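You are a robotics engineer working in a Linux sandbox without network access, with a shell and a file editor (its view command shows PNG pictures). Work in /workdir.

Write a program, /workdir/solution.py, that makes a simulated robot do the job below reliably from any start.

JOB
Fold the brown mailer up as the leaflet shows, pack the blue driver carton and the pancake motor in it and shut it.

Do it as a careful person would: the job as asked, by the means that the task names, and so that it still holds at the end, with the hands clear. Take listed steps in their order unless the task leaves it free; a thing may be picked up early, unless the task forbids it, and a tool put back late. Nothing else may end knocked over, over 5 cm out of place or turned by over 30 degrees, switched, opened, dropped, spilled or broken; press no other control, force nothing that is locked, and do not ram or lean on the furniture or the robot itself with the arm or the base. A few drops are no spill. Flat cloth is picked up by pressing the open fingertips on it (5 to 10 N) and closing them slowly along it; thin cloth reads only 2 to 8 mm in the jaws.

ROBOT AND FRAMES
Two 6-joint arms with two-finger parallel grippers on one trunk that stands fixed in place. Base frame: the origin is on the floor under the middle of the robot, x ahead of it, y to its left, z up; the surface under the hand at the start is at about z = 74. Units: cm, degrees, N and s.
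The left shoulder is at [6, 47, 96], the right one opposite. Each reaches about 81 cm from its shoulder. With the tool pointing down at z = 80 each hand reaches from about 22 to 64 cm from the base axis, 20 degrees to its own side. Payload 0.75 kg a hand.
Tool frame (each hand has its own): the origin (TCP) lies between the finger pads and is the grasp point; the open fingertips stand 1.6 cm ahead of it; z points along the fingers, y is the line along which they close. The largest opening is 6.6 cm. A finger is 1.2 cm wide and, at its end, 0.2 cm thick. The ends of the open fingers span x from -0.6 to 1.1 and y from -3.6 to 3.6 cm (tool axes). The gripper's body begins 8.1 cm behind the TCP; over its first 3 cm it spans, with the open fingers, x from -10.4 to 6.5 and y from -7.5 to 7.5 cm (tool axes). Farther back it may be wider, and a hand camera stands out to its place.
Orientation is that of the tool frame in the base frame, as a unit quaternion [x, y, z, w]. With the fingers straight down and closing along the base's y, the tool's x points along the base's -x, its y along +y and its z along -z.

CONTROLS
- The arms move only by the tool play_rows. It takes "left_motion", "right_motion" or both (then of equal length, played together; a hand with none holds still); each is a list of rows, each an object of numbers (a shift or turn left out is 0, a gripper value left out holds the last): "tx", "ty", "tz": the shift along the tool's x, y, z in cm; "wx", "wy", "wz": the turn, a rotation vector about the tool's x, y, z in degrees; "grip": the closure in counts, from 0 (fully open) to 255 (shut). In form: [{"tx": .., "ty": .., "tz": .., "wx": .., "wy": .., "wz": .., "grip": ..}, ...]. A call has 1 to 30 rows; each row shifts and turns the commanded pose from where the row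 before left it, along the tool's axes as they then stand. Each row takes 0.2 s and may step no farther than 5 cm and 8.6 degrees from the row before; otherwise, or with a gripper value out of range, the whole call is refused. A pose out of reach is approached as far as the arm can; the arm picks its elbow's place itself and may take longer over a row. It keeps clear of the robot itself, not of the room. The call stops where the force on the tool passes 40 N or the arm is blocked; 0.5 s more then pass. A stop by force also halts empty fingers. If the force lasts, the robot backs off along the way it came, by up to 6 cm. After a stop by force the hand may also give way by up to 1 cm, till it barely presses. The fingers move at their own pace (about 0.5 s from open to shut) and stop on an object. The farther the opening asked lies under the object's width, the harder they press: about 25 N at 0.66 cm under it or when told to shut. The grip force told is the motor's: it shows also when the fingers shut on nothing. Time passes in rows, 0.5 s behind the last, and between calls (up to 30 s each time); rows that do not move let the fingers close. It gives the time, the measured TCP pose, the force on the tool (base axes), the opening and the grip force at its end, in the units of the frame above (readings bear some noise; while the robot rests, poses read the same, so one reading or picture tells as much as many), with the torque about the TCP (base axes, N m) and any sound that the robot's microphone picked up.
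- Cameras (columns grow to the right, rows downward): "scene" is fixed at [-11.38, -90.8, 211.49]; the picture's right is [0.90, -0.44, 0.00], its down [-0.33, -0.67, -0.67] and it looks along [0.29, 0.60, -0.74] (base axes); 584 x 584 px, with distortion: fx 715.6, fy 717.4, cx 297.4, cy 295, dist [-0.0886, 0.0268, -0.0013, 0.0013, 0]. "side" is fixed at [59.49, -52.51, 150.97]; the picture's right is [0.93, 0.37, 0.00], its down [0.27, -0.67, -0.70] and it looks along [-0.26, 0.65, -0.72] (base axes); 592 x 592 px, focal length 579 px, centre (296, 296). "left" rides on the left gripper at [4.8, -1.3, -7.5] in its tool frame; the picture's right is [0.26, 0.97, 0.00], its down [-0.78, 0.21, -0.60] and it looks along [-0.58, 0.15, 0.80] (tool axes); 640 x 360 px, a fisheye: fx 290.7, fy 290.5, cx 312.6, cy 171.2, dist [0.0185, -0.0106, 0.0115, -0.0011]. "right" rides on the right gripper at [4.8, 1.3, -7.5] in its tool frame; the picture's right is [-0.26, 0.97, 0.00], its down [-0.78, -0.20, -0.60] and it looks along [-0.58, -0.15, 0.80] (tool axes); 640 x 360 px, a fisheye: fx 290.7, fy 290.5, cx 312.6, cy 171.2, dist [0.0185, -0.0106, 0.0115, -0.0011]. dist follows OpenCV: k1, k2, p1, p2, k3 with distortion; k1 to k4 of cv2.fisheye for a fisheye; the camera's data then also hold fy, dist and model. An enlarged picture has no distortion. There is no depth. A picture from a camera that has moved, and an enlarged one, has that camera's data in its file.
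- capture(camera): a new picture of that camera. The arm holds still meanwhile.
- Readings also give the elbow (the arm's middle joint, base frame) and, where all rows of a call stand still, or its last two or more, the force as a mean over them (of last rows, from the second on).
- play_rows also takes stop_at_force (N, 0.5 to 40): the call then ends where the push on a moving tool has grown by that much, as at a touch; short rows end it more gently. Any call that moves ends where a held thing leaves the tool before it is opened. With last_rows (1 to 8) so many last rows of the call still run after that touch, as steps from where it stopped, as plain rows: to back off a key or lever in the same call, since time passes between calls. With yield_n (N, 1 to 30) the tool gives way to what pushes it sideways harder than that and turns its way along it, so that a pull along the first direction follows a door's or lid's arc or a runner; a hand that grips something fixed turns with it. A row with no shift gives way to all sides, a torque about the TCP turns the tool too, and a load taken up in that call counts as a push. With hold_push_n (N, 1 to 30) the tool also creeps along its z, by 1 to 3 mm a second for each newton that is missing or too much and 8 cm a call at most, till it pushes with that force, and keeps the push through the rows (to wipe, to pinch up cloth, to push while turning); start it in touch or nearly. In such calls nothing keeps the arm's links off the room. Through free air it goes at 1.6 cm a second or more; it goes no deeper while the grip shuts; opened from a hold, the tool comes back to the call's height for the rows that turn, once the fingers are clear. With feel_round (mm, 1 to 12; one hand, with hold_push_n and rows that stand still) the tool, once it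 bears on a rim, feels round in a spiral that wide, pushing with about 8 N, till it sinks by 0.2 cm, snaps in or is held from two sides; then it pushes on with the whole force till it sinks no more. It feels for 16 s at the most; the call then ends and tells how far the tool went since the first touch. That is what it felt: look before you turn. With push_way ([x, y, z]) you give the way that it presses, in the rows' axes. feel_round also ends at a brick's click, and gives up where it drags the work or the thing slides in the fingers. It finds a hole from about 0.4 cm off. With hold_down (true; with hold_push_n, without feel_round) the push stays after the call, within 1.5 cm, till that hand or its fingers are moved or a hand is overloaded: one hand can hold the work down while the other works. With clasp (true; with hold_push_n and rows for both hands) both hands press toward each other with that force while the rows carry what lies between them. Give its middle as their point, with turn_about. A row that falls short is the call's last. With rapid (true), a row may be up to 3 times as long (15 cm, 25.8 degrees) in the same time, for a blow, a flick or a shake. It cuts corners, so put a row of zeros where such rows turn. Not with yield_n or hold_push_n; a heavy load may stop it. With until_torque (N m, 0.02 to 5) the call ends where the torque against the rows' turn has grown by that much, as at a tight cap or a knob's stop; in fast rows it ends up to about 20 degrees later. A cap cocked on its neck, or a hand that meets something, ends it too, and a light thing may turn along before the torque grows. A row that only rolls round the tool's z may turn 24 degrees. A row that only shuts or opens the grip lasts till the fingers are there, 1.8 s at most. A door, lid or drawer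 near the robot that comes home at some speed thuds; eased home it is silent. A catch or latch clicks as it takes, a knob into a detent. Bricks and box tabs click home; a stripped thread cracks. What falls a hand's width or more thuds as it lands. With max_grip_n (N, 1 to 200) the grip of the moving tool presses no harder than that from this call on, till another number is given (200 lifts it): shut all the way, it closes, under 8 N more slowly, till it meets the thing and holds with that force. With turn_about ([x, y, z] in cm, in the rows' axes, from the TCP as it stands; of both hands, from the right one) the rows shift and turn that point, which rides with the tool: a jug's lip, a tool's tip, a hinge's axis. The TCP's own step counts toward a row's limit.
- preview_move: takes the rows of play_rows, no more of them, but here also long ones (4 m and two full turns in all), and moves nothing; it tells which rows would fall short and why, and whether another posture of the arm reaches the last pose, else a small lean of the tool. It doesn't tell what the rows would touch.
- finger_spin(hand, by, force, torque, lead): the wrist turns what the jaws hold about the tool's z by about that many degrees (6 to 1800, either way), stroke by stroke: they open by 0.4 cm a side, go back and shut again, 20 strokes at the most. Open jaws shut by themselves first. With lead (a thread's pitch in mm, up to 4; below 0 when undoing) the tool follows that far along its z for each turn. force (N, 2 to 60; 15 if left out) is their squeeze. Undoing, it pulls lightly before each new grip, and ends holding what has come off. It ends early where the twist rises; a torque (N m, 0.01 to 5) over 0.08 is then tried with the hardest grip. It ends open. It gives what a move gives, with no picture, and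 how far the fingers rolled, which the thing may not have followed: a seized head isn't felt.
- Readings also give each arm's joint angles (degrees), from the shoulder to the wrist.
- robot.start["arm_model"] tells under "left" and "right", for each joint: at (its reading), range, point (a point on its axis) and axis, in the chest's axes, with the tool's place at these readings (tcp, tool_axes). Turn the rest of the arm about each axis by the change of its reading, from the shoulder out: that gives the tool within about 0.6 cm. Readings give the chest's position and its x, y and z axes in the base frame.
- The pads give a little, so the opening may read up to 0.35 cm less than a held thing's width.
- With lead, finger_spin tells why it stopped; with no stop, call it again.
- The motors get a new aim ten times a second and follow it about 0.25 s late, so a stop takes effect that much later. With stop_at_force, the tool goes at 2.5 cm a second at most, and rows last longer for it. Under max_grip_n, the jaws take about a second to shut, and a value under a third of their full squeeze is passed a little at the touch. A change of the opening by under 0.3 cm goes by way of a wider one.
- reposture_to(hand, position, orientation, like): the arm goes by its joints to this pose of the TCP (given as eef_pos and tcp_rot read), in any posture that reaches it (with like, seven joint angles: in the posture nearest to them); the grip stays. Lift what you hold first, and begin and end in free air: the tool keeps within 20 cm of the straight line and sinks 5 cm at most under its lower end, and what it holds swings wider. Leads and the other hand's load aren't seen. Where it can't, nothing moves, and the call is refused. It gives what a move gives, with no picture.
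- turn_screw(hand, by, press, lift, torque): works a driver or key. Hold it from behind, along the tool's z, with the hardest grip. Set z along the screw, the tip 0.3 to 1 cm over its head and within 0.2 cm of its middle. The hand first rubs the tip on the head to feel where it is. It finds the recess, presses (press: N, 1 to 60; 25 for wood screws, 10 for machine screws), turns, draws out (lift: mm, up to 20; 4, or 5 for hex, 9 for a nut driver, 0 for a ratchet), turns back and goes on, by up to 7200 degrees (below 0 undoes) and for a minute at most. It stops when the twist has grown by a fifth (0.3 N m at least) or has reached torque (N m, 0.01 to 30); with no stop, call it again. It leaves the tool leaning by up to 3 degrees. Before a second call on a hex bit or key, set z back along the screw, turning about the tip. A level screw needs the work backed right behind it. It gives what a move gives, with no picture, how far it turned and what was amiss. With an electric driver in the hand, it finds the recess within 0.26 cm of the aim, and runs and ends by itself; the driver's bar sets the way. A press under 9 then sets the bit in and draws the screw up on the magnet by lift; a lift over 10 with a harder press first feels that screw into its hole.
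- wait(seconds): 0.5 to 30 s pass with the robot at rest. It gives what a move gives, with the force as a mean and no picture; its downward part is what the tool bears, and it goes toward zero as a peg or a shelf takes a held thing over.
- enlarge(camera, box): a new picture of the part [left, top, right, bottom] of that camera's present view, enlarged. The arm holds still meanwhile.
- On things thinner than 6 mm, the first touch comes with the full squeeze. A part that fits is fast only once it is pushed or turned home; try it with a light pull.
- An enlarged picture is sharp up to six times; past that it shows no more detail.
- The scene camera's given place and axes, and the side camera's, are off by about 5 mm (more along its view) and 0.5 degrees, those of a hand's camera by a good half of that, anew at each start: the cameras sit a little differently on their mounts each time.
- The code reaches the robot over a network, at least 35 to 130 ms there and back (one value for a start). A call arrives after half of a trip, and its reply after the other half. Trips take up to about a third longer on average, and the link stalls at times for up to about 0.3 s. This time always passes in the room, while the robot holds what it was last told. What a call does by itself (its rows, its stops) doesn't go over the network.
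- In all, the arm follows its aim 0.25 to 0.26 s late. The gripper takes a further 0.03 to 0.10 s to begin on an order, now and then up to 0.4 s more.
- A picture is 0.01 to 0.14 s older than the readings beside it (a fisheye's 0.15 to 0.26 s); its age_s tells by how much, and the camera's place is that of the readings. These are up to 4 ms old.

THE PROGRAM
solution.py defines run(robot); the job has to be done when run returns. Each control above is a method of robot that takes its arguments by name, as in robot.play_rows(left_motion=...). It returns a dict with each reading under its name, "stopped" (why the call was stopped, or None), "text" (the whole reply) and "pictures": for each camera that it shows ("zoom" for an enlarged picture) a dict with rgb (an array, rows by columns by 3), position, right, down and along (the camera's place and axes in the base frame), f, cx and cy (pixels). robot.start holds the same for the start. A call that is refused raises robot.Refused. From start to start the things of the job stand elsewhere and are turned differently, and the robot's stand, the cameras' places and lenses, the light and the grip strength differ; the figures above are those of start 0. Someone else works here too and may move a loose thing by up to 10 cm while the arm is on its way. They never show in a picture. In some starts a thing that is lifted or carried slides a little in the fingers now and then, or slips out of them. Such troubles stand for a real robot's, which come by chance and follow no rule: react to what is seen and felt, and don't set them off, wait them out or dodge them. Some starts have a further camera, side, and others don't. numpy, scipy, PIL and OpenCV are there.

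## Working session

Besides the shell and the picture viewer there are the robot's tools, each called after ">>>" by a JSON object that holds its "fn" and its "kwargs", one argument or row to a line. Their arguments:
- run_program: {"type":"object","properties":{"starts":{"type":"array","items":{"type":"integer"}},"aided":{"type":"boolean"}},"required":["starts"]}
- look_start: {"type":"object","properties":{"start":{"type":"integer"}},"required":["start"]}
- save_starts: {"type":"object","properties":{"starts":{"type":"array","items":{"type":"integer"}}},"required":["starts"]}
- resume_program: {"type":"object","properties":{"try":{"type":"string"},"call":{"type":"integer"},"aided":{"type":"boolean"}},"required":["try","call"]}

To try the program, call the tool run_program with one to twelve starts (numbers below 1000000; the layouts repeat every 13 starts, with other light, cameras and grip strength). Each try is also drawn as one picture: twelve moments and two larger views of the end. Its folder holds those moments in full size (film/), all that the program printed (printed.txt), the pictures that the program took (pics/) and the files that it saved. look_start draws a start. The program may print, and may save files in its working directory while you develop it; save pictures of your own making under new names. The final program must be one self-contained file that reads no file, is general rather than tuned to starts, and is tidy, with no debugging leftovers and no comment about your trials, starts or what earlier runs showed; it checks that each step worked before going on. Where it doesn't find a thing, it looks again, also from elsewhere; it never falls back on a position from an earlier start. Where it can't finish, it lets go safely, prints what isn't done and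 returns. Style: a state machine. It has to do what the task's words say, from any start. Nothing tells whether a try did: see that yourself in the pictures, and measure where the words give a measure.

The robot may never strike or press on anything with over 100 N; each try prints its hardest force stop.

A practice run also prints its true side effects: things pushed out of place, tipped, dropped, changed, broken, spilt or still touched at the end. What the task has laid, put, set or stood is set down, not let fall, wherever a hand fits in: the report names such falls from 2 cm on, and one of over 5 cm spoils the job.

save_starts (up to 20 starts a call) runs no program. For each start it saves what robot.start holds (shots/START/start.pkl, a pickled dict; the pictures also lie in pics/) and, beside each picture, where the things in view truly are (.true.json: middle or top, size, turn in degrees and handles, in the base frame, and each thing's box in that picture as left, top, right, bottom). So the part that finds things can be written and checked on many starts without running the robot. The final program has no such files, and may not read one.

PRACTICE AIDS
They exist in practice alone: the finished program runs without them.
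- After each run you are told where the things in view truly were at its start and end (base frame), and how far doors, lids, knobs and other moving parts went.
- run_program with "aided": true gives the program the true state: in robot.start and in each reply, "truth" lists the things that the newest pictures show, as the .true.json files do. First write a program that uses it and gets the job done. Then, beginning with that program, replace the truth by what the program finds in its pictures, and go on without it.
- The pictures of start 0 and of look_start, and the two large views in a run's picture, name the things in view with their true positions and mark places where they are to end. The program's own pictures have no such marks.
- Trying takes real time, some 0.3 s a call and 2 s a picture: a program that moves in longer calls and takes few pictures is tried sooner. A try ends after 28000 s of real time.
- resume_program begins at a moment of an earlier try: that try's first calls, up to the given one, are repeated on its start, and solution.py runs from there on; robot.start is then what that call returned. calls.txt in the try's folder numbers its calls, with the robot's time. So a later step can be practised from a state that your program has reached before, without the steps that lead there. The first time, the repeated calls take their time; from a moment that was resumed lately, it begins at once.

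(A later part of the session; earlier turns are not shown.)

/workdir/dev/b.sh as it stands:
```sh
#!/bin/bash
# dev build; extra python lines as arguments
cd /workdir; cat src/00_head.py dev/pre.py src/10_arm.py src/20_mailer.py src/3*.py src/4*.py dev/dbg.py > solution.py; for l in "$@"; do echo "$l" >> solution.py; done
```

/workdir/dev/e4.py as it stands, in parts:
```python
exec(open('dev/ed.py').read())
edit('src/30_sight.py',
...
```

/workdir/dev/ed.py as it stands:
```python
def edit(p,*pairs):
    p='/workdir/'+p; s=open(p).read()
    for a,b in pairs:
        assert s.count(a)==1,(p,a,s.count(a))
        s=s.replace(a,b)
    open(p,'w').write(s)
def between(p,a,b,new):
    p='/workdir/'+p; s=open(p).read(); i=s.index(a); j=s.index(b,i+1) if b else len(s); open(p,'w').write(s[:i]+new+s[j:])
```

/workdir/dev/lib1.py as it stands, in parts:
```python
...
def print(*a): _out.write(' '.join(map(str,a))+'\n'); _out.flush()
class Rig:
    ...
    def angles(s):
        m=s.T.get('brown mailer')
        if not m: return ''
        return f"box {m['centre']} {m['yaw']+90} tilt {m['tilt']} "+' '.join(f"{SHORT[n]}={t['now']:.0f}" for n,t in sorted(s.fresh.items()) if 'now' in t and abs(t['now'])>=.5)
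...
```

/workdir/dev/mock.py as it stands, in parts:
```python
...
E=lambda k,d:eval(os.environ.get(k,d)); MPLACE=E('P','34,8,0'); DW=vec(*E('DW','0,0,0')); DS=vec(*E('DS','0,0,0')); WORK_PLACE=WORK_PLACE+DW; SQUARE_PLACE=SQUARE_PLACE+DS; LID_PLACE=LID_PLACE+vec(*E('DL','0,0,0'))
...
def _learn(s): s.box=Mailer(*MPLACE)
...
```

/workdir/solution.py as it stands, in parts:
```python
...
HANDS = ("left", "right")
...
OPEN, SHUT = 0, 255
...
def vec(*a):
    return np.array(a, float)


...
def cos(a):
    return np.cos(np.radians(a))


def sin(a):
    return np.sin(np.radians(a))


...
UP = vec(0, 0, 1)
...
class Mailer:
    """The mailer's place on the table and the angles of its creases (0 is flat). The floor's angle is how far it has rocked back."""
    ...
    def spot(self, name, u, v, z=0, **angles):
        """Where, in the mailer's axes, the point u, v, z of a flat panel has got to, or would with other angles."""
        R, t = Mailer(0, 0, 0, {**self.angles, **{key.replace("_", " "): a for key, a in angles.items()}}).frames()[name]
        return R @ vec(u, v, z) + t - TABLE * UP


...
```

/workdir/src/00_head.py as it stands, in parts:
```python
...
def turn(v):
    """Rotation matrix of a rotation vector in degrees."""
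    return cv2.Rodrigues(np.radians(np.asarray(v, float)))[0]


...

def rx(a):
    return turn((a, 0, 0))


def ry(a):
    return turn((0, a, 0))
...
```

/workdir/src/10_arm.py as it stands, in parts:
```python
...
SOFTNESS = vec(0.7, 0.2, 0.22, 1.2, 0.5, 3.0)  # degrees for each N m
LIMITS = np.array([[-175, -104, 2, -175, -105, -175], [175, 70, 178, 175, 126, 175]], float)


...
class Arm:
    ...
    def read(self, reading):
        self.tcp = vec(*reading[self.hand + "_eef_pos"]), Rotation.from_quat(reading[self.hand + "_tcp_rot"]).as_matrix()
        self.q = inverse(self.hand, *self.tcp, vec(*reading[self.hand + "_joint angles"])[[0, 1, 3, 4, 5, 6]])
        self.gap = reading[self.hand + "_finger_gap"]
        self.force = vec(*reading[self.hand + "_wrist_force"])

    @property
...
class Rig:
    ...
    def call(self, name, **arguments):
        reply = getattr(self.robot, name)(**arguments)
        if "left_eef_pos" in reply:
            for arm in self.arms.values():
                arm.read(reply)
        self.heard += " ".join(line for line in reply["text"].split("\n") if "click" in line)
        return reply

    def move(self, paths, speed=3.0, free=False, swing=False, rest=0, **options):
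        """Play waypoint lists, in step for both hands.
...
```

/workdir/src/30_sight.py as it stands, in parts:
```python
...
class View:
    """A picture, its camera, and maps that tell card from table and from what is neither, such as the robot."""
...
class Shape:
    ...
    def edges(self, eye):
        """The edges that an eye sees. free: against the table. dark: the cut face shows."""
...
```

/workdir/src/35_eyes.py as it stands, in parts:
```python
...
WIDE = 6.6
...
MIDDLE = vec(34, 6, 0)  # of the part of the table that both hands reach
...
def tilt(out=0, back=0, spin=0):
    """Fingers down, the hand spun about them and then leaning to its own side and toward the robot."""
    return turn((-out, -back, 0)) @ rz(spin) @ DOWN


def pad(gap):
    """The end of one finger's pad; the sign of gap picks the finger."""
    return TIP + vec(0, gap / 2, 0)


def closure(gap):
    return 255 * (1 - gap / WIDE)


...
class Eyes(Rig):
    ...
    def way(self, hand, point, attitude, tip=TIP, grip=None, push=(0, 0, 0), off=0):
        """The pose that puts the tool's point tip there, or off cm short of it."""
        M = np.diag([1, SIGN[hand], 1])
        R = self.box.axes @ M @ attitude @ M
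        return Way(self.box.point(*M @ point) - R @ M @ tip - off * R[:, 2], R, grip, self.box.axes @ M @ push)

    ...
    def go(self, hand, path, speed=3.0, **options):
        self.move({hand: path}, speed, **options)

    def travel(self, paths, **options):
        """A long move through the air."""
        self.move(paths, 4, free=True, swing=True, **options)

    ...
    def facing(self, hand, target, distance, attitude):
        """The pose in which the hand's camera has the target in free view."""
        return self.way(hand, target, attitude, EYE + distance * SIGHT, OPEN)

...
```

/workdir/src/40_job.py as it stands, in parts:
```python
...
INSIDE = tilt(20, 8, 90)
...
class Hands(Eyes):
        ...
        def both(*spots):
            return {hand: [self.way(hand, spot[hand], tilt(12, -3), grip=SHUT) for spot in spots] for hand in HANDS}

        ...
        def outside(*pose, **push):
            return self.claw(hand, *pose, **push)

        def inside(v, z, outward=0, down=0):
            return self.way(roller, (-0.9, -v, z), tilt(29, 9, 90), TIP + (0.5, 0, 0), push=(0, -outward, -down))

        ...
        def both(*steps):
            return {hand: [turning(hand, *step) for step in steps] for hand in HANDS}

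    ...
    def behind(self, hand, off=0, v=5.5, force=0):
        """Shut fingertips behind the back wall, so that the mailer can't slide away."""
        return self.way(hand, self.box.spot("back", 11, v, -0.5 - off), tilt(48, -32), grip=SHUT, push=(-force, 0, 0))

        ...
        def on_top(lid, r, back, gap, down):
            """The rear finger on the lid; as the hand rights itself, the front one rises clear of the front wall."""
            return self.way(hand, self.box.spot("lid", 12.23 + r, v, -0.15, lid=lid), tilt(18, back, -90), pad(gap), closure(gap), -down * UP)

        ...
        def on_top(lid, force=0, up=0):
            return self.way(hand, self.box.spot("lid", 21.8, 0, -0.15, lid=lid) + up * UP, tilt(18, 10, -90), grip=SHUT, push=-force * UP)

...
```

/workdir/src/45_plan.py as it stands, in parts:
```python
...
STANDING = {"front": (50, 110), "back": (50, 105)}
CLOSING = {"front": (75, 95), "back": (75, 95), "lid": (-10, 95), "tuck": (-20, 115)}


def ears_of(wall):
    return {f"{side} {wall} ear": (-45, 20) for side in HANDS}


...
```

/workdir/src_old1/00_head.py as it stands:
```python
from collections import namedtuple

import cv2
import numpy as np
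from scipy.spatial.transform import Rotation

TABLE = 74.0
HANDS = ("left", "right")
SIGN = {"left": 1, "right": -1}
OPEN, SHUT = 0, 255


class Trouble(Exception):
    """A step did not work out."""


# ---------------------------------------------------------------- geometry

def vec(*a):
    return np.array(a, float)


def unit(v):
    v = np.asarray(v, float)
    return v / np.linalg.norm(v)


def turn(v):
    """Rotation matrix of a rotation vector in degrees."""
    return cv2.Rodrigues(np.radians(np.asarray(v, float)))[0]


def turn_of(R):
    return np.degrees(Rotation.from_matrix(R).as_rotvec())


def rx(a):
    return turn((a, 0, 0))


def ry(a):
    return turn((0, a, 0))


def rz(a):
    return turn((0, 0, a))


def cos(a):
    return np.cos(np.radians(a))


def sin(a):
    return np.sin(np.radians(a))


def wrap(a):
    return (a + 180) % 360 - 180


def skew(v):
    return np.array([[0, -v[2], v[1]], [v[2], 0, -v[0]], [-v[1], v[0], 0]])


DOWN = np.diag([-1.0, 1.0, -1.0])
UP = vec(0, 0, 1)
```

```bash
cd /workdir && python3 - <<'E'
exec(open('dev/ed.py').read())
edit('src/00_head.py',('''def rx(a):
    return turn((a, 0, 0))


''',''))
edit('src/10_arm.py',('''[175, 70, 178, 175, 126, 175]], float)
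''','''[175, 70, 178, 175, 126, 175]], float)  #D
'''),('''"_wrist_force"])
''','''"_wrist_force"])  #D
'''))
E
grep -n '.\{141,\}' src/*.py | grep -v '#D$'; sed -n 30,60p dev/mock.py | cut -c1-260
```

```text
src/10_arm.py:237:        """Send the steps of a move. A row that falls short ends a call, and so does card that slides in the fingers; then the rest is sent again."""
src/30_sight.py:180:    sight, across, along = (a[hit].astype(np.float32) for a in (edges.point + offset[:, None] * edges.across - eye, edges.across, edges.along))
src/35_eyes.py:111:        view = View(self.call("enlarge", camera="scene", box=[int(x - half), int(y - half), int(x + half), int(y + half)])["pictures"]["zoom"])
src/35_eyes.py:184:        loose = {"front": (0, 110), "back": (0, 110), "lid": (-10, 95), "tuck": (-20, 115), "left wing": (-20, 130), "right wing": (-20, 130)}
src/40_job.py:156:            return self.way(hand, vec(-5.9 - r * cos(angle), 7, r * sin(angle)), attitude, finger, OPEN, along * vec(sin(angle), 0, cos(angle)))
src/40_job.py:292:            rising = [outside(v, z, out, 0) for v, z, out in ((21.7, 0.9, 50), (20.4, 2.2, 50), (18.7, 1.4, 50), (17.4, 3.6, 55), (15.9, 5.9, 58))]
src/40_job.py:305:                   roller: [inside(6.2, 6.5, 0, 3), inside(6.3, 4.8, 1, 3), inside(7.2, 3.1, 2, 3), inside(8.3, 2.1, 5, 3), inside(9, 1.5, 8, 3)]},
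src/40_job.py:311:        self.go(roller, [inside(8.4, 1), inside(6.5, 2), inside(2, 9), self.way(roller, (-1.2, 4, 13), INSIDE), self.way(roller, (-1.2, 24, 14), INSIDE)], 2, free=True)
src/40_job.py:313:        self.box.angles.update({hand + " outer": 90, hand + " top": 93, hand + " inner": 86, hand + " front ear": 90, hand + " back ear": 90})
src/40_job.py:418:            second = self.box.spot("left wing", 19.5, 12.7, np.interp(angle, (90, 150), (-0.6, -0.15)), left_wing=angle) + (-slack, out, 0.8 * out)
src/40_job.py:472:            return self.way(hand, front + across * gap / 2 + up * UP, attitude, grip=closure(gap), push=along * (lower - crease) + ahead * below)
src/40_job.py:480:            return self.way(hand, self.box.spot("lid", 12.23 + r, v, -0.15, lid=lid), tilt(18, back, -90), pad(gap), closure(gap), -down * UP)
src/40_job.py:486:        self.move(both((lid, tuck), *[(lid, a, WIDE, np.interp(a, (tuck, tuck + 40), (1, 6))) for a in np.linspace(tuck + 8, 110, 5)]), 0.5, rest=2)
src/40_job.py:493:        self.move({hand: [on_top(71, 7, 12, 4.7, 3), on_top(72, 7.2, 2, 5.2, 3), on_top(74, 7.4, 0, 6, 3)], stop: self.behind(stop, 1.5)}, 0.3)
src/45_plan.py:19:    """Each state checks its goal against what was last seen. If it is met, the next state follows; if not, it acts, looks and is entered again."""
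                    strict=getattr(s.job,'swinging',False)
                    if s.job and s.job.box and (n!='tips' or strict) and X[:,2].min()<100:
                        for pn,d in panel_dist(X,s.job.box).items():
                            if strict or pn not in s.job.moving: low(f'{h[0]} {n}-{pn}',d,1.5 if strict else .7)
            A,B=[np.vstack(list(P[h].values())) for h in HANDS]; low('hands',cKDTree(A).query(B,distance_upper_bound=3)[0].min(),2)
        s.t+=.2*(i+1)+.7
        import traceback; fr=[f for f in traceback.extract_stack() if f.name not in('call','move','play_rows','go','<module>','run','travel','play','g','work','_ears')][-2:]
        if W or '-v' in sys.argv: builtins.print(s.n,'/'.join(f'{f.name}:{f.lineno}' for f in fr),*[s.q[h].round().astype(int) for h in M],'; '.join(f'{k} {v:.1f}' for k,v in W.items()))
        return s.reply()
Arm.trail=lambda s,q: np.zeros((6,11)); SOFTNESS=0; MOCK=True
E=lambda k,d:eval(os.environ.get(k,d)); MPLACE=E('P','34,8,0'); DW=vec(*E('DW','0,0,0')); DS=vec(*E('DS','0,0,0')); WORK_PLACE=WORK_PLACE+DW; SQUARE_PLACE=SQUARE_PLACE+DS; LID_PLACE=LID_PLACE+vec(*E('DL','0,0,0'))
POS={MOTOR:vec(*E('M','35,-22'),0),CARTON:vec(*E('C','35,35,-20'))}; LOW=[]
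class V: view=None; eye=vec(0,0,0)
def _learn(s): s.box=Mailer(*MPLACE)
def _look(s,*a): s.moving=set(); s.travel({hand: s.lookout(hand) for hand in HANDS if hand != s.holder})
Dev.learn_arms=_learn; Dev.look=_look; Dev.sighting=lambda s,h:V; Dev.overview=lambda *a:V; Dev.check_grip=lambda *a:0; Dev.dump_last=lambda *a:0
find=lambda v,t:POS[t]
def wrapm(name,moving,after=None):
    f=getattr(Job,name)
    def g(s,*a):
        s.moving={m.replace('#',a[0]).replace('@',a[-1]) if a and isinstance(a[0],str) else m for m in moving}; f(s,*a)
        if after: after(s,*a)
    setattr(Dev,name,g)
LID=['lid','tuck','left wing','right wing']
wrapm('put_aside',[],lambda s,t,at:POS.update({t:vec(*at,0)})); wrapm('put_in',[],lambda s,t:POS.update({t:s.box.place+(0,3*SIGN[t.hand],0)}))
wrapm('crease_back',['back']+LID); wrapm('raise_front',['front','left front ear','right front ear','lid','back']); wrapm('raise_back',['back']+LID); wrapm('overbend_back',['back']+LID)
wrapm('fold_ear',['# @ ear']); wrapm('crease_side',['# inner']); wrapm('square',['@','# @ ear']+LID); wrapm('roll_side',['# inner','# top','# outer'],lambda s,h:setattr(s,'heard','click'))
for n in('turn_wings','pinch_wings','crease_tuck','tuck_in','press_lid'): wrapm(n,LID)
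def _ears(s,hand,wall):
    s.moving={f'{hand} {wall} ear'}; Job.fold_ear(s,hand,wall); s.box.angles[wall]=76
Dev.fold_ear=_ears
```

```bash
cd /workdir && python3 - <<'E'
exec(open('dev/ed.py').read())
edit('src/10_arm.py',
('''        """Send the steps of a move. A row that falls short ends a call, and so does card that slides in the fingers; then the rest is sent again."""
''','''        """Send the steps of a move.

        A row that falls short ends a call, and so does card that slides in the fingers; then the rest is sent again.
        """
'''))
edit('src/30_sight.py',
('''    sight, across, along = (a[hit].astype(np.float32) for a in (edges.point + offset[:, None] * edges.across - eye, edges.across, edges.along))
''','''    shown = edges.point + offset[:, None] * edges.across
    sight, across, along = (a[hit].astype(np.float32) for a in (shown - eye, edges.across, edges.along))
'''))
edit('src/35_eyes.py',
('''        view = View(self.call("enlarge", camera="scene", box=[int(x - half), int(y - half), int(x + half), int(y + half)])["pictures"]["zoom"])
''','''        part = [int(x - half), int(y - half), int(x + half), int(y + half)]
        view = View(self.call("enlarge", camera="scene", box=part)["pictures"]["zoom"])
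'''),
('''"tuck": (-20, 115), "left wing": (-20, 130), "right wing": (-20, 130)}
        if angles["back"] < 40:
            loose["floor"] = (0, 25)
        for side in HANDS:
''','''"tuck": (-20, 115)}
        if angles["back"] < 40:
            loose["floor"] = (0, 25)
        for side in HANDS:
            loose[side + " wing"] = (-20, 130)
'''))
edit('src/40_job.py',
('''            return self.way(hand, vec(-5.9 - r * cos(angle), 7, r * sin(angle)), attitude, finger, OPEN, along * vec(sin(angle), 0, cos(angle)))
''','''            point = vec(-5.9 - r * cos(angle), 7, r * sin(angle))
            return self.way(hand, point, attitude, finger, OPEN, along * vec(sin(angle), 0, cos(angle)))
'''),
('''            rising = [outside(v, z, out, 0) for v, z, out in ((21.7, 0.9, 50), (20.4, 2.2, 50), (18.7, 1.4, 50), (17.4, 3.6, 55), (15.9, 5.9, 58))]
            rising += [outside(13.3, 7.9), outside(10, 9), outside(7.6, 8.6)]
''','''            under = (21.7, 0.9, 50), (20.4, 2.2, 50), (18.7, 1.4, 50), (17.4, 3.6, 55), (15.9, 5.9, 58)
            rising = [outside(v, z, out, 0) for v, z, out in under] + [outside(13.3, 7.9), outside(10, 9), outside(7.6, 8.6)]
'''),
('''inside(7.2, 3.1, 2, 3), inside(8.3, 2.1, 5, 3), inside(9, 1.5, 8, 3)]},
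                  0.4, rest=3)''','''inside(7.2, 3.1, 2, 3),
                            inside(8.3, 2.1, 5, 3), inside(9, 1.5, 8, 3)]}, 0.4, rest=3)'''),
('''        self.go(roller, [inside(8.4, 1), inside(6.5, 2), inside(2, 9), self.way(roller, (-1.2, 4, 13), INSIDE), self.way(roller, (-1.2, 24, 14), INSIDE)], 2, free=True)
''','''        away = [self.way(roller, point, INSIDE) for point in ((-1.2, 4, 13), (-1.2, 24, 14))]
        self.go(roller, [inside(8.4, 1), inside(6.5, 2), inside(2, 9), *away], 2, free=True)
'''),
('''        self.box.angles.update({hand + " outer": 90, hand + " top": 93, hand + " inner": 86, hand + " front ear": 90, hand + " back ear": 90})
''','''        for name, angle in (("outer", 90), ("top", 93), ("inner", 86), ("front ear", 90), ("back ear", 90)):
            self.box.angles[f"{hand} {name}"] = angle
'''),
('''left_wing=angle) + (-slack, out, 0.8 * out)
''','''left_wing=angle)
            second += (-slack, out, 0.8 * out)
'''),
('''            return self.way(hand, front + across * gap / 2 + up * UP, attitude, grip=closure(gap), push=along * (lower - crease) + ahead * below)
''','''            push = along * (lower - crease) + ahead * below
            return self.way(hand, front + across * gap / 2 + up * UP, attitude, grip=closure(gap), push=push)
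'''),
('''            return self.way(hand, self.box.spot("lid", 12.23 + r, v, -0.15, lid=lid), tilt(18, back, -90), pad(gap), closure(gap), -down * UP)
''','''            point = self.box.spot("lid", 12.23 + r, v, -0.15, lid=lid)
            return self.way(hand, point, tilt(18, back, -90), pad(gap), closure(gap), -down * UP)
'''),
('''        self.move(both((lid, tuck), *[(lid, a, WIDE, np.interp(a, (tuck, tuck + 40), (1, 6))) for a in np.linspace(tuck + 8, 110, 5)]), 0.5, rest=2)
''','''        bending = [(lid, a, WIDE, np.interp(a, (tuck, tuck + 40), (1, 6))) for a in np.linspace(tuck + 8, 110, 5)]
        self.move(both((lid, tuck), *bending), 0.5, rest=2)
'''),
('''        self.move({hand: [on_top(71, 7, 12, 4.7, 3), on_top(72, 7.2, 2, 5.2, 3), on_top(74, 7.4, 0, 6, 3)], stop: self.behind(stop, 1.5)}, 0.3)
''','''        righting = [on_top(71, 7, 12, 4.7, 3), on_top(72, 7.2, 2, 5.2, 3), on_top(74, 7.4, 0, 6, 3)]
        self.move({hand: righting, stop: self.behind(stop, 1.5)}, 0.3)
'''))
edit('src/45_plan.py',
('''    """Each state checks its goal against what was last seen. If it is met, the next state follows; if not, it acts, looks and is entered again."""
''','''    """Each state checks its goal against what was last seen.

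    If it is met, the next state follows; if not, the state acts, looks and is entered again.
    """
'''))
edit('dev/mock.py',('def _learn(s): s.box=Mailer(*MPLACE)','''def _learn(s,aside):
    for a in E('A','()'):
        s.box=Mailer(*MIDDLE+(0,a,0)); print('aside',a)
        for u, v, distance, *lean in ((0, 2, 42, 10, 10, -90), (0, 11, 26, 56, -10, -75), (0, 15, 25, 52, 5, 0), (0, 19, 25, 22, 8, 85),(10, 14, 27, 10, 26, 20), (5, 13, 27, 25, -20, -30), (8, 9, 24, 25, 15, -60), (4, 4, 36, 10, 8, -90)):
            s.travel({hand: s.facing(hand, vec(u, v, 0), distance, tilt(*lean)) for hand in HANDS}, rest=1)
    s.box=Mailer(*MPLACE)'''))
E
bash dev/b.sh PEEK=False; A='0,5,-5' python3 dev/mock.py | grep -v '^\[' > /tmp/mock.txt; head -12 /tmp/mock.txt | cut -c1-200; tail -3 /tmp/mock.txt; python3 dev/final.py; rm -f out.txt; grep -c '#D' solution.py; python3 -c "
import sys; sys.path.insert(0,'/workdir'); import solution; print(solution.run)"
```

```text
--- finding the mailer 1
aside 0
aside 5
aside -5
--- moving the pancake motor aside 1
hover pancake motor [ 35. -22.   0.] [ 35. -22.   0.]
--- moving the driver carton aside 1
hover driver carton [ 35.  35. -20.] [ 35.  35. -20.]
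--- placing the blank 1
--- creasing the back wall 1
--- deepening the back wall's crease 1
66 deepen_back:1139/lift_lid:1133 [  9  47  96  96  47 -48] l fingers-table 0.8
--- pressing the lid home 1
DONE 1004.2 63 
time 1004 calls 310
1761 lines
0
<function run at 0x7f68caae1120>
```

>>> {"fn": "run_program", "kwargs": {
  "starts": [48,49,50,51,52,53,54,55,56,57,58,59],
  "aided": false
}}

```text
start 48: the program ran to its end; ended at 985 s after 406 calls; force stops 0; side effects: none; picture: runs/104_start48/film.png
truly, at the start (base frame, cm): brown mailer middle [32.9, 8.7, 74.1], turned -107.0 degrees; blue driver carton middle [37.6, 45.6, 74.9], turned 7.0 degrees; brown mailer inside top [33.2, 8.6, 74.3], turned -107.0 degrees; pancake motor middle [47.2, -21.2, 74.9], turned -110.0 degrees; brown mailer right outer wall middle [29.0, -3.7, 74.1], turned to -0.0 degrees (shut 90.0, open 0.0); brown mailer right wall top middle [27.9, -7.0, 74.1], turned to 0.0 degrees (shut 90.0, open 0.0); brown mailer right front ear middle [20.7, -0.1, 74.1], turned to -0.0 degrees (shut 90.0, open 0.0); brown mailer right inner wall middle [26.9, -10.3, 74.1], turned to 0.0 degrees (shut 90.0, open 0.0); brown mailer right back ear middle [37.7, -5.5, 74.1], turned to 0.0 degrees (shut 90.0, open 0.0); brown mailer left inner wall middle [38.9, 27.7, 74.1], turned to 0.0 degrees (shut 90.0, open 0.0); brown mailer left wall top middle [37.8, 24.5, 74.1], turned to 0.0 degrees (shut 90.0, open 0.0); brown mailer front wall middle [24.3, 11.5, 74.1], turned to 0.0 degrees (shut 90.0, open 0.0); brown mailer back wall middle [41.5, 6.0, 74.1], turned to -0.0 degrees (shut 90.0, open 0.0); brown mailer left outer wall middle [36.8, 21.1, 74.1], turned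 to -0.0 degrees (shut 90.0, open 0.0); brown mailer left back ear middle [45.0, 17.6, 74.1], turned to 0.0 degrees (shut 90.0, open 0.0); brown mailer right lid wing middle [46.7, -7.2, 74.1], turned to 0.0 degrees (shut 90.0, open 0.0)
truly, at the end (base frame, cm): brown mailer middle [32.8, 2.4, 74.1], turned -92.0 degrees; brown mailer inside top [33.2, 2.4, 74.3], turned -92.0 degrees; pancake motor middle [32.0, -0.8, 75.2], turned 68.0 degrees; brown mailer left wall top middle [33.2, 11.9, 80.4], turned to 91.9 degrees (shut 90.0, open 0.0); brown mailer right wall top middle [32.5, -7.1, 80.4], turned to 91.9 degrees (shut 90.0, open 0.0); brown mailer left front ear middle [29.7, 12.1, 77.4], turned to 89.5 degrees (shut 90.0, open 0.0); brown mailer right front ear middle [28.9, -7.0, 77.4], turned to 89.5 degrees (shut 90.0, open 0.0); brown mailer left lid wing middle [33.2, 10.9, 77.9], turned to 93.9 degrees (shut 90.0, open 0.0); brown mailer right lid wing middle [32.6, -6.1, 77.9], turned to 94.0 degrees (shut 90.0, open 0.0); brown mailer left outer wall middle [33.2, 12.3, 77.3], turned to 89.6 degrees (shut 90.0, open 0.0); brown mailer right outer wall middle [32.4, -7.4, 77.3], turned to 89.6 degrees (shut 90.0, open 0.0); brown mailer left inner wall middle [33.2, 11.5, 77.3], turned to 87.4 degrees (shut 90.0, open 0.0); brown mailer right inner wall middle [32.5, -6.7, 77.3], turned to 87.5 degrees (shut 90.0, open 0.0); brown mailer lid middle [32.9, 2.4, 80.2], turned to 91.1 degrees (shut 90.0, open 0.0); brown mailer right back ear middle [35.7, -7.2, 77.1], turned to 89.5 degrees (shut 90.0, open 0.0); brown mailer left back ear middle [36.4, 11.8, 77.1], turned to 89.5 degrees (shut 90.0, open 0.0)
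truly, parts that move: brown mailer right outer wall turns from 90 (shut) to 0 (open) degrees: -0 at the start, -0.1 to 90.8 on the way, 89.6 at the end; brown mailer right wall top turns from 90 (shut) to 0 (open) degrees: 0 at the start, -0.2 to 94.2 on the way, 91.9 at the end; brown mailer right front ear turns from 90 (shut) to 0 (open) degrees: -0 at the start, -29.7 to 154.3 on the way, 89.5 at the end; brown mailer right inner wall turns from 90 (shut) to 0 (open) degrees: 0 at the start, 0 to 126 on the way, 87.5 at the end; brown mailer right back ear turns from 90 (shut) to 0 (open) degrees: 0 at the start, -24.8 to 153.2 on the way, 89.5 at the end; brown mailer left inner wall turns from 90 (shut) to 0 (open) degrees: 0 at the start, -0.1 to 125.5 on the way, 87.4 at the end; brown mailer left wall top turns from 90 (shut) to 0 (open) degrees: 0 at the start, -0.3 to 94.1 on the way, 91.9 at the end; brown mailer front wall turns from 90 (shut) to 0 (open) degrees: 0 at the start, 0 to 147.5 on the way, 84.7 at the end
The mailer is folded, packed and shut.

start 49: the program ran to its end; ended at 933 s after 383 calls; force stops 0; side effects: none; picture: runs/104_start49/film.png
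truly, at the start (base frame, cm): brown mailer middle [31.0, 8.4, 74.1], turned -83.0 degrees; blue driver carton middle [25.1, 45.2, 74.9], turned -5.0 degrees; brown mailer inside top [31.4, 8.5, 74.3], turned -83.0 degrees; pancake motor middle [30.9, -25.5, 74.9], turned -61.0 degrees; brown mailer right wall top middle [32.9, -7.9, 74.1], turned to 0.0 degrees (shut 90.0, open 0.0); brown mailer right outer wall middle [32.5, -4.5, 74.1], turned to -0.0 degrees (shut 90.0, open 0.0); brown mailer right inner wall middle [33.3, -11.4, 74.1], turned to 0.0 degrees (shut 90.0, open 0.0); brown mailer right back ear middle [41.3, -2.6, 74.1], turned to 0.0 degrees (shut 90.0, open 0.0); brown mailer right front ear middle [23.5, -4.6, 74.1], turned to -0.0 degrees (shut 90.0, open 0.0); brown mailer right lid wing middle [50.2, -0.4, 74.1], turned to 0.0 degrees (shut 90.0, open 0.0); brown mailer back wall middle [40.0, 9.5, 74.1], turned to -0.0 degrees (shut 90.0, open 0.0); brown mailer left lid wing middle [47.6, 21.5, 74.1], turned to 0.0 degrees (shut 90.0, open 0.0); brown mailer front wall middle [22.0, 7.4, 74.1], turned to 0.0 degrees (shut 90.0, open 0.0); brown mailer left back ear middle [38.4, 21.5, 74.1], turned to 0.0 degrees (shut 90.0, open 0.0); brown mailer left inner wall middle [28.7, 28.2, 74.1], turned to 0.0 degrees (shut 90.0, open 0.0); brown mailer left wall top middle [29.1, 24.8, 74.1], turned to 0.0 degrees (shut 90.0, open 0.0)
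truly, at the end (base frame, cm): brown mailer middle [32.5, 2.9, 74.1], turned -93.0 degrees; blue driver carton middle [31.6, 6.2, 75.2], turned 175.0 degrees; pancake motor middle [31.5, -0.4, 75.2], turned 114.0 degrees; brown mailer left wall top middle [33.0, 12.4, 80.4], turned to 92.3 degrees (shut 90.0, open 0.0); brown mailer right wall top middle [32.0, -6.6, 80.4], turned to 92.0 degrees (shut 90.0, open 0.0); brown mailer left front ear middle [29.4, 12.6, 77.4], turned to 89.5 degrees (shut 90.0, open 0.0); brown mailer right front ear middle [28.5, -6.4, 77.4], turned to 89.5 degrees (shut 90.0, open 0.0); brown mailer left lid wing middle [33.0, 11.5, 77.9], turned to 93.2 degrees (shut 90.0, open 0.0); brown mailer right lid wing middle [32.1, -5.6, 77.9], turned to 94.5 degrees (shut 90.0, open 0.0); brown mailer left outer wall middle [33.0, 12.8, 77.3], turned to 89.6 degrees (shut 90.0, open 0.0); brown mailer right outer wall middle [32.0, -6.9, 77.3], turned to 89.6 degrees (shut 90.0, open 0.0); brown mailer left inner wall middle [33.0, 12.0, 77.3], turned to 87.1 degrees (shut 90.0, open 0.0); brown mailer right inner wall middle [32.0, -6.2, 77.3], turned to 87.3 degrees (shut 90.0, open 0.0); brown mailer lid middle [32.5, 2.9, 80.2], turned to 91.3 degrees (shut 90.0, open 0.0); brown mailer left back ear middle [36.2, 12.2, 77.1], turned to 89.5 degrees (shut 90.0, open 0.0); brown mailer front wall middle [26.3, 3.2, 77.3], turned to 84.7 degrees (shut 90.0, open 0.0)
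truly, parts that move: brown mailer right wall top turns from 90 (shut) to 0 (open) degrees: 0 at the start, -0.3 to 94.1 on the way, 92 at the end; brown mailer right outer wall turns from 90 (shut) to 0 (open) degrees: -0 at the start, -0.1 to 90.7 on the way, 89.6 at the end; brown mailer right inner wall turns from 90 (shut) to 0 (open) degrees: 0 at the start, 0 to 125.3 on the way, 87.3 at the end; brown mailer right back ear turns from 90 (shut) to 0 (open) degrees: 0 at the start, -24.9 to 154.4 on the way, 89.5 at the end; brown mailer right front ear turns from 90 (shut) to 0 (open) degrees: -0 at the start, -34.9 to 154.7 on the way, 89.5 at the end; brown mailer right lid wing turns from 90 (shut) to 0 (open) degrees: 0 at the start, 0 to 161.7 on the way, 94.5 at the end; brown mailer back wall turns from 90 (shut) to 0 (open) degrees: -0 at the start, -0 to 146.9 on the way, 91 at the end; brown mailer left lid wing turns from 90 (shut) to 0 (open) degrees: 0 at the start, 0 to 159 on the way, 93.2 at the end
The mailer is folded, packed and shut.

start 50: the program ran to its end; ended at 1008 s after 412 calls; force stops 0; side effects: none; picture: runs/104_start50/film.png
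truly, at the start (base frame, cm): brown mailer middle [35.2, 6.6, 74.1], turned -110.0 degrees; blue driver carton middle [25.4, 38.6, 74.9], turned -28.0 degrees; brown mailer inside top [35.6, 6.5, 74.3], turned -110.0 degrees; pancake motor middle [31.1, -20.6, 74.9], turned -127.0 degrees; brown mailer right outer wall middle [30.8, -5.6, 74.1], turned to -0.0 degrees (shut 90.0, open 0.0); brown mailer right back ear middle [39.5, -7.8, 74.1], turned to 0.0 degrees (shut 90.0, open 0.0); brown mailer right wall top middle [29.6, -8.9, 74.1], turned to 0.0 degrees (shut 90.0, open 0.0); brown mailer back wall middle [43.7, 3.5, 74.1], turned to -0.0 degrees (shut 90.0, open 0.0); brown mailer right inner wall middle [28.5, -12.1, 74.1], turned to 0.0 degrees (shut 90.0, open 0.0); brown mailer right front ear middle [22.7, -1.8, 74.1], turned to -0.0 degrees (shut 90.0, open 0.0); brown mailer right lid wing middle [48.4, -9.9, 74.1], turned to 0.0 degrees (shut 90.0, open 0.0); brown mailer front wall middle [26.7, 9.6, 74.1], turned to 0.0 degrees (shut 90.0, open 0.0); brown mailer lid middle [52.1, 0.5, 74.1], turned to -0.0 degrees (shut 90.0, open 0.0); brown mailer left back ear middle [47.7, 15.0, 74.1], turned to 0.0 degrees (shut 90.0, open 0.0); brown mailer left inner wall middle [41.9, 25.3, 74.1], turned to 0.0 degrees (shut 90.0, open 0.0); brown mailer left outer wall middle [39.6, 18.8, 74.1], turned to -0.0 degrees (shut 90.0, open 0.0)
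truly, at the end (base frame, cm): brown mailer middle [32.9, 3.1, 74.1], turned -90.0 degrees; blue driver carton middle [32.4, 6.4, 75.2], turned 179.0 degrees; pancake motor middle [32.6, -0.1, 75.2], turned 53.0 degrees; brown mailer right wall top middle [32.9, -6.5, 80.4], turned to 92.4 degrees (shut 90.0, open 0.0); brown mailer left wall top middle [32.8, 12.6, 80.4], turned to 93.0 degrees (shut 90.0, open 0.0); brown mailer right front ear middle [29.4, -6.5, 77.3], turned to 89.5 degrees (shut 90.0, open 0.0); brown mailer right lid wing middle [33.0, -5.5, 77.9], turned to 94.1 degrees (shut 90.0, open 0.0); brown mailer left front ear middle [29.4, 12.6, 77.3], turned to 89.5 degrees (shut 90.0, open 0.0); brown mailer left lid wing middle [32.9, 11.7, 77.9], turned to 92.8 degrees (shut 90.0, open 0.0); brown mailer right outer wall middle [32.9, -6.8, 77.3], turned to 89.6 degrees (shut 90.0, open 0.0); brown mailer right inner wall middle [32.9, -6.1, 77.3], turned to 86.9 degrees (shut 90.0, open 0.0); brown mailer left outer wall middle [32.8, 12.9, 77.3], turned to 89.6 degrees (shut 90.0, open 0.0); brown mailer left inner wall middle [32.8, 12.2, 77.3], turned to 86.3 degrees (shut 90.0, open 0.0); brown mailer lid middle [32.9, 3.1, 80.2], turned to 91.1 degrees (shut 90.0, open 0.0); brown mailer left back ear middle [36.0, 12.6, 77.1], turned to 89.5 degrees (shut 90.0, open 0.0); brown mailer front wall middle [26.8, 3.0, 77.3], turned to 86.6 degrees (shut 90.0, open 0.0)
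truly, parts that move: brown mailer right outer wall turns from 90 (shut) to 0 (open) degrees: -0 at the start, -0.1 to 90.7 on the way, 89.6 at the end; brown mailer right back ear turns from 90 (shut) to 0 (open) degrees: 0 at the start, -24.4 to 153.1 on the way, 89.5 at the end; brown mailer right wall top turns from 90 (shut) to 0 (open) degrees: 0 at the start, -0.4 to 94.2 on the way, 92.4 at the end; brown mailer back wall turns from 90 (shut) to 0 (open) degrees: -0 at the start, -0 to 146.7 on the way, 91.2 at the end; brown mailer right inner wall turns from 90 (shut) to 0 (open) degrees: 0 at the start, 0 to 125.5 on the way, 86.9 at the end; brown mailer right front ear turns from 90 (shut) to 0 (open) degrees: -0 at the start, -34.2 to 156.3 on the way, 89.5 at the end; brown mailer right lid wing turns from 90 (shut) to 0 (open) degrees: 0 at the start, 0 to 160.4 on the way, 94.1 at the end; brown mailer front wall turns from 90 (shut) to 0 (open) degrees: 0 at the start, 0 to 148.5 on the way, 86.6 at the end
The mailer is folded, packed and shut.

start 51: the program ran to its end; ended at 967 s after 397 calls; force stops 0; side effects: none; picture: runs/104_start51/film.png
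truly, at the start (base frame, cm): brown mailer middle [34.0, 8.1, 74.1], turned -111.0 degrees; blue driver carton middle [34.6, 42.7, 74.9], turned -46.0 degrees; brown mailer inside top [34.4, 8.0, 74.3], turned -111.0 degrees; pancake motor middle [32.8, -19.6, 74.9], turned -107.0 degrees; brown mailer right back ear middle [38.1, -6.3, 74.1], turned to 0.0 degrees (shut 90.0, open 0.0); brown mailer right outer wall middle [29.5, -4.0, 74.1], turned to -0.0 degrees (shut 90.0, open 0.0); brown mailer right wall top middle [28.2, -7.3, 74.1], turned to 0.0 degrees (shut 90.0, open 0.0); brown mailer back wall middle [42.5, 4.9, 74.1], turned to -0.0 degrees (shut 90.0, open 0.0); brown mailer right inner wall middle [27.0, -10.5, 74.1], turned to 0.0 degrees (shut 90.0, open 0.0); brown mailer right lid wing middle [47.0, -8.5, 74.1], turned to 0.0 degrees (shut 90.0, open 0.0); brown mailer right front ear middle [21.4, -0.1, 74.1], turned to -0.0 degrees (shut 90.0, open 0.0); brown mailer lid middle [50.8, 1.8, 74.1], turned to -0.0 degrees (shut 90.0, open 0.0); brown mailer front wall middle [25.6, 11.3, 74.1], turned to 0.0 degrees (shut 90.0, open 0.0); brown mailer left inner wall middle [41.0, 26.8, 74.1], turned to 0.0 degrees (shut 90.0, open 0.0); brown mailer left wall top middle [39.8, 23.6, 74.1], turned to 0.0 degrees (shut 90.0, open 0.0); brown mailer left front ear middle [30.0, 22.6, 74.1], turned to -0.0 degrees (shut 90.0, open 0.0)
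truly, at the end (base frame, cm): brown mailer middle [32.2, 2.7, 74.1], turned -91.0 degrees; blue driver carton middle [31.8, 5.9, 75.2], turned 177.0 degrees; pancake motor middle [31.9, -0.6, 75.2], turned 70.0 degrees; brown mailer left wall top middle [32.4, 12.2, 80.4], turned to 92.5 degrees (shut 90.0, open 0.0); brown mailer right wall top middle [32.0, -6.9, 80.4], turned to 92.2 degrees (shut 90.0, open 0.0); brown mailer left front ear middle [28.9, 12.2, 77.3], turned to 89.5 degrees (shut 90.0, open 0.0); brown mailer right front ear middle [28.5, -6.8, 77.3], turned to 89.5 degrees (shut 90.0, open 0.0); brown mailer left lid wing middle [32.4, 11.2, 77.9], turned to 93.6 degrees (shut 90.0, open 0.0); brown mailer right lid wing middle [32.0, -5.8, 77.9], turned to 94.6 degrees (shut 90.0, open 0.0); brown mailer left outer wall middle [32.4, 12.5, 77.3], turned to 89.6 degrees (shut 90.0, open 0.0); brown mailer right outer wall middle [32.0, -7.2, 77.3], turned to 89.6 degrees (shut 90.0, open 0.0); brown mailer left inner wall middle [32.4, 11.8, 77.3], turned to 86.8 degrees (shut 90.0, open 0.0); brown mailer right inner wall middle [32.0, -6.5, 77.3], turned to 87.2 degrees (shut 90.0, open 0.0); brown mailer lid middle [32.2, 2.7, 80.2], turned to 91.2 degrees (shut 90.0, open 0.0); brown mailer left back ear middle [35.6, 12.1, 77.1], turned to 89.5 degrees (shut 90.0, open 0.0); brown mailer right back ear middle [35.2, -6.9, 77.1], turned to 89.5 degrees (shut 90.0, open 0.0)
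truly, parts that move: brown mailer right back ear turns from 90 (shut) to 0 (open) degrees: 0 at the start, -22.4 to 152.4 on the way, 89.5 at the end; brown mailer right outer wall turns from 90 (shut) to 0 (open) degrees: -0 at the start, -0.1 to 90.6 on the way, 89.6 at the end; brown mailer right wall top turns from 90 (shut) to 0 (open) degrees: 0 at the start, -0.3 to 94.1 on the way, 92.2 at the end; brown mailer back wall turns from 90 (shut) to 0 (open) degrees: -0 at the start, -0 to 146 on the way, 91.1 at the end; brown mailer right inner wall turns from 90 (shut) to 0 (open) degrees: 0 at the start, 0 to 124.6 on the way, 87.2 at the end; brown mailer right lid wing turns from 90 (shut) to 0 (open) degrees: 0 at the start, 0 to 161.5 on the way, 94.6 at the end; brown mailer right front ear turns from 90 (shut) to 0 (open) degrees: -0 at the start, -41.5 to 153 on the way, 89.5 at the end; brown mailer lid turns from 90 (shut) to 0 (open) degrees: -0 at the start, -0.6 to 91.2 on the way, 91.2 at the end
The mailer is folded, packed and shut.

start 52: the program ran to its end; ended at 996 s after 403 calls; force stops 0; side effects: none; picture: runs/104_start52/film.png
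truly, at the start (base frame, cm): brown mailer middle [34.3, 14.3, 74.1], turned -93.0 degrees; blue driver carton middle [31.2, 41.9, 74.9], turned -10.0 degrees; brown mailer inside top [34.7, 14.3, 74.3], turned -93.0 degrees; pancake motor middle [42.0, -20.8, 74.9], turned -80.0 degrees; brown mailer left wall top middle [35.3, 30.7, 74.1], turned to 0.0 degrees (shut 90.0, open 0.0); brown mailer left outer wall middle [35.1, 27.3, 74.1], turned to -0.0 degrees (shut 90.0, open 0.0); brown mailer left inner wall middle [35.5, 34.2, 74.1], turned to 0.0 degrees (shut 90.0, open 0.0); brown mailer left front ear middle [26.1, 26.9, 74.1], turned to -0.0 degrees (shut 90.0, open 0.0); brown mailer left back ear middle [43.9, 25.8, 74.1], turned to 0.0 degrees (shut 90.0, open 0.0); brown mailer right wall top middle [33.3, -2.2, 74.1], turned to 0.0 degrees (shut 90.0, open 0.0); brown mailer right inner wall middle [33.1, -5.6, 74.1], turned to 0.0 degrees (shut 90.0, open 0.0); brown mailer right outer wall middle [33.5, 1.3, 74.1], turned to -0.0 degrees (shut 90.0, open 0.0); brown mailer right front ear middle [24.6, 2.7, 74.1], turned to -0.0 degrees (shut 90.0, open 0.0); brown mailer right back ear middle [42.4, 1.6, 74.1], turned to 0.0 degrees (shut 90.0, open 0.0); brown mailer front wall middle [25.3, 14.8, 74.1], turned to 0.0 degrees (shut 90.0, open 0.0); brown mailer back wall middle [43.3, 13.7, 74.1], turned to -0.0 degrees (shut 90.0, open 0.0)
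truly, at the end (base frame, cm): brown mailer middle [32.4, 2.8, 74.1], turned -92.0 degrees; blue driver carton middle [32.7, 6.4, 75.2], turned 178.0 degrees; brown mailer inside top [32.8, 2.8, 74.3], turned -92.0 degrees; pancake motor middle [32.1, -0.3, 75.2], turned 97.0 degrees; brown mailer left wall top middle [32.8, 12.3, 80.4], turned to 92.5 degrees (shut 90.0, open 0.0); brown mailer right wall top middle [32.1, -6.7, 80.4], turned to 92.3 degrees (shut 90.0, open 0.0); brown mailer left front ear middle [29.2, 12.4, 77.4], turned to 89.5 degrees (shut 90.0, open 0.0); brown mailer left lid wing middle [32.9, 11.3, 77.9], turned to 94.8 degrees (shut 90.0, open 0.0); brown mailer right front ear middle [28.6, -6.6, 77.4], turned to 89.5 degrees (shut 90.0, open 0.0); brown mailer left outer wall middle [32.8, 12.7, 77.3], turned to 89.6 degrees (shut 90.0, open 0.0); brown mailer left inner wall middle [32.7, 11.9, 77.3], turned to 86.9 degrees (shut 90.0, open 0.0); brown mailer right lid wing middle [32.3, -5.7, 77.9], turned to 93.7 degrees (shut 90.0, open 0.0); brown mailer right outer wall middle [32.1, -7.0, 77.3], turned to 89.6 degrees (shut 90.0, open 0.0); brown mailer right inner wall middle [32.1, -6.3, 77.3], turned to 87.1 degrees (shut 90.0, open 0.0); brown mailer left back ear middle [36.0, 12.2, 77.2], turned to 89.5 degrees (shut 90.0, open 0.0); brown mailer lid middle [32.6, 2.8, 80.2], turned to 92.0 degrees (shut 90.0, open 0.0)
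truly, parts that move: brown mailer left wall top turns from 90 (shut) to 0 (open) degrees: 0 at the start, -0.3 to 94.1 on the way, 92.5 at the end; brown mailer left outer wall turns from 90 (shut) to 0 (open) degrees: -0 at the start, -0.1 to 91 on the way, 89.6 at the end; brown mailer left inner wall turns from 90 (shut) to 0 (open) degrees: 0 at the start, 0 to 124.6 on the way, 86.9 at the end; brown mailer left front ear turns from 90 (shut) to 0 (open) degrees: -0 at the start, -30.8 to 150.6 on the way, 89.5 at the end; brown mailer left back ear turns from 90 (shut) to 0 (open) degrees: 0 at the start, -23.9 to 153.2 on the way, 89.5 at the end; brown mailer right wall top turns from 90 (shut) to 0 (open) degrees: 0 at the start, -0.2 to 94.5 on the way, 92.3 at the end; brown mailer right inner wall turns from 90 (shut) to 0 (open) degrees: 0 at the start, 0 to 125.3 on the way, 87.1 at the end; brown mailer right outer wall turns from 90 (shut) to 0 (open) degrees: -0 at the start, -0.1 to 91.2 on the way, 89.6 at the end
The mailer is folded, packed and shut.

start 53: the program ran to its end; ended at 1044 s after 428 calls; force stops 0; side effects: none; picture: runs/104_start53/film.png
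truly, at the start (base frame, cm): brown mailer middle [33.3, 13.9, 74.1], turned -71.0 degrees; blue driver carton middle [40.8, 40.0, 74.9], turned -6.0 degrees; brown mailer inside top [33.7, 14.1, 74.3], turned -71.0 degrees; pancake motor middle [26.4, -22.8, 74.9], turned -96.0 degrees; brown mailer right wall top middle [38.6, -1.7, 74.1], turned to 0.0 degrees (shut 90.0, open 0.0); brown mailer right inner wall middle [39.8, -4.9, 74.1], turned to 0.0 degrees (shut 90.0, open 0.0); brown mailer right outer wall middle [37.5, 1.6, 74.1], turned to -0.0 degrees (shut 90.0, open 0.0); brown mailer right front ear middle [28.8, -0.4, 74.1], turned to -0.0 degrees (shut 90.0, open 0.0); brown mailer left back ear middle [37.8, 28.3, 74.1], turned to 0.0 degrees (shut 90.0, open 0.0); brown mailer left lid wing middle [46.7, 30.2, 74.1], turned to 0.0 degrees (shut 90.0, open 0.0); brown mailer right back ear middle [45.7, 5.4, 74.1], turned to 0.0 degrees (shut 90.0, open 0.0); brown mailer left outer wall middle [29.0, 26.2, 74.1], turned to -0.0 degrees (shut 90.0, open 0.0); brown mailer left wall top middle [27.9, 29.5, 74.1], turned to 0.0 degrees (shut 90.0, open 0.0); brown mailer left inner wall middle [26.8, 32.8, 74.1], turned to 0.0 degrees (shut 90.0, open 0.0); brown mailer back wall middle [41.9, 16.9, 74.1], turned to -0.0 degrees (shut 90.0, open 0.0); brown mailer lid middle [50.2, 19.8, 74.1], turned to -0.0 degrees (shut 90.0, open 0.0)
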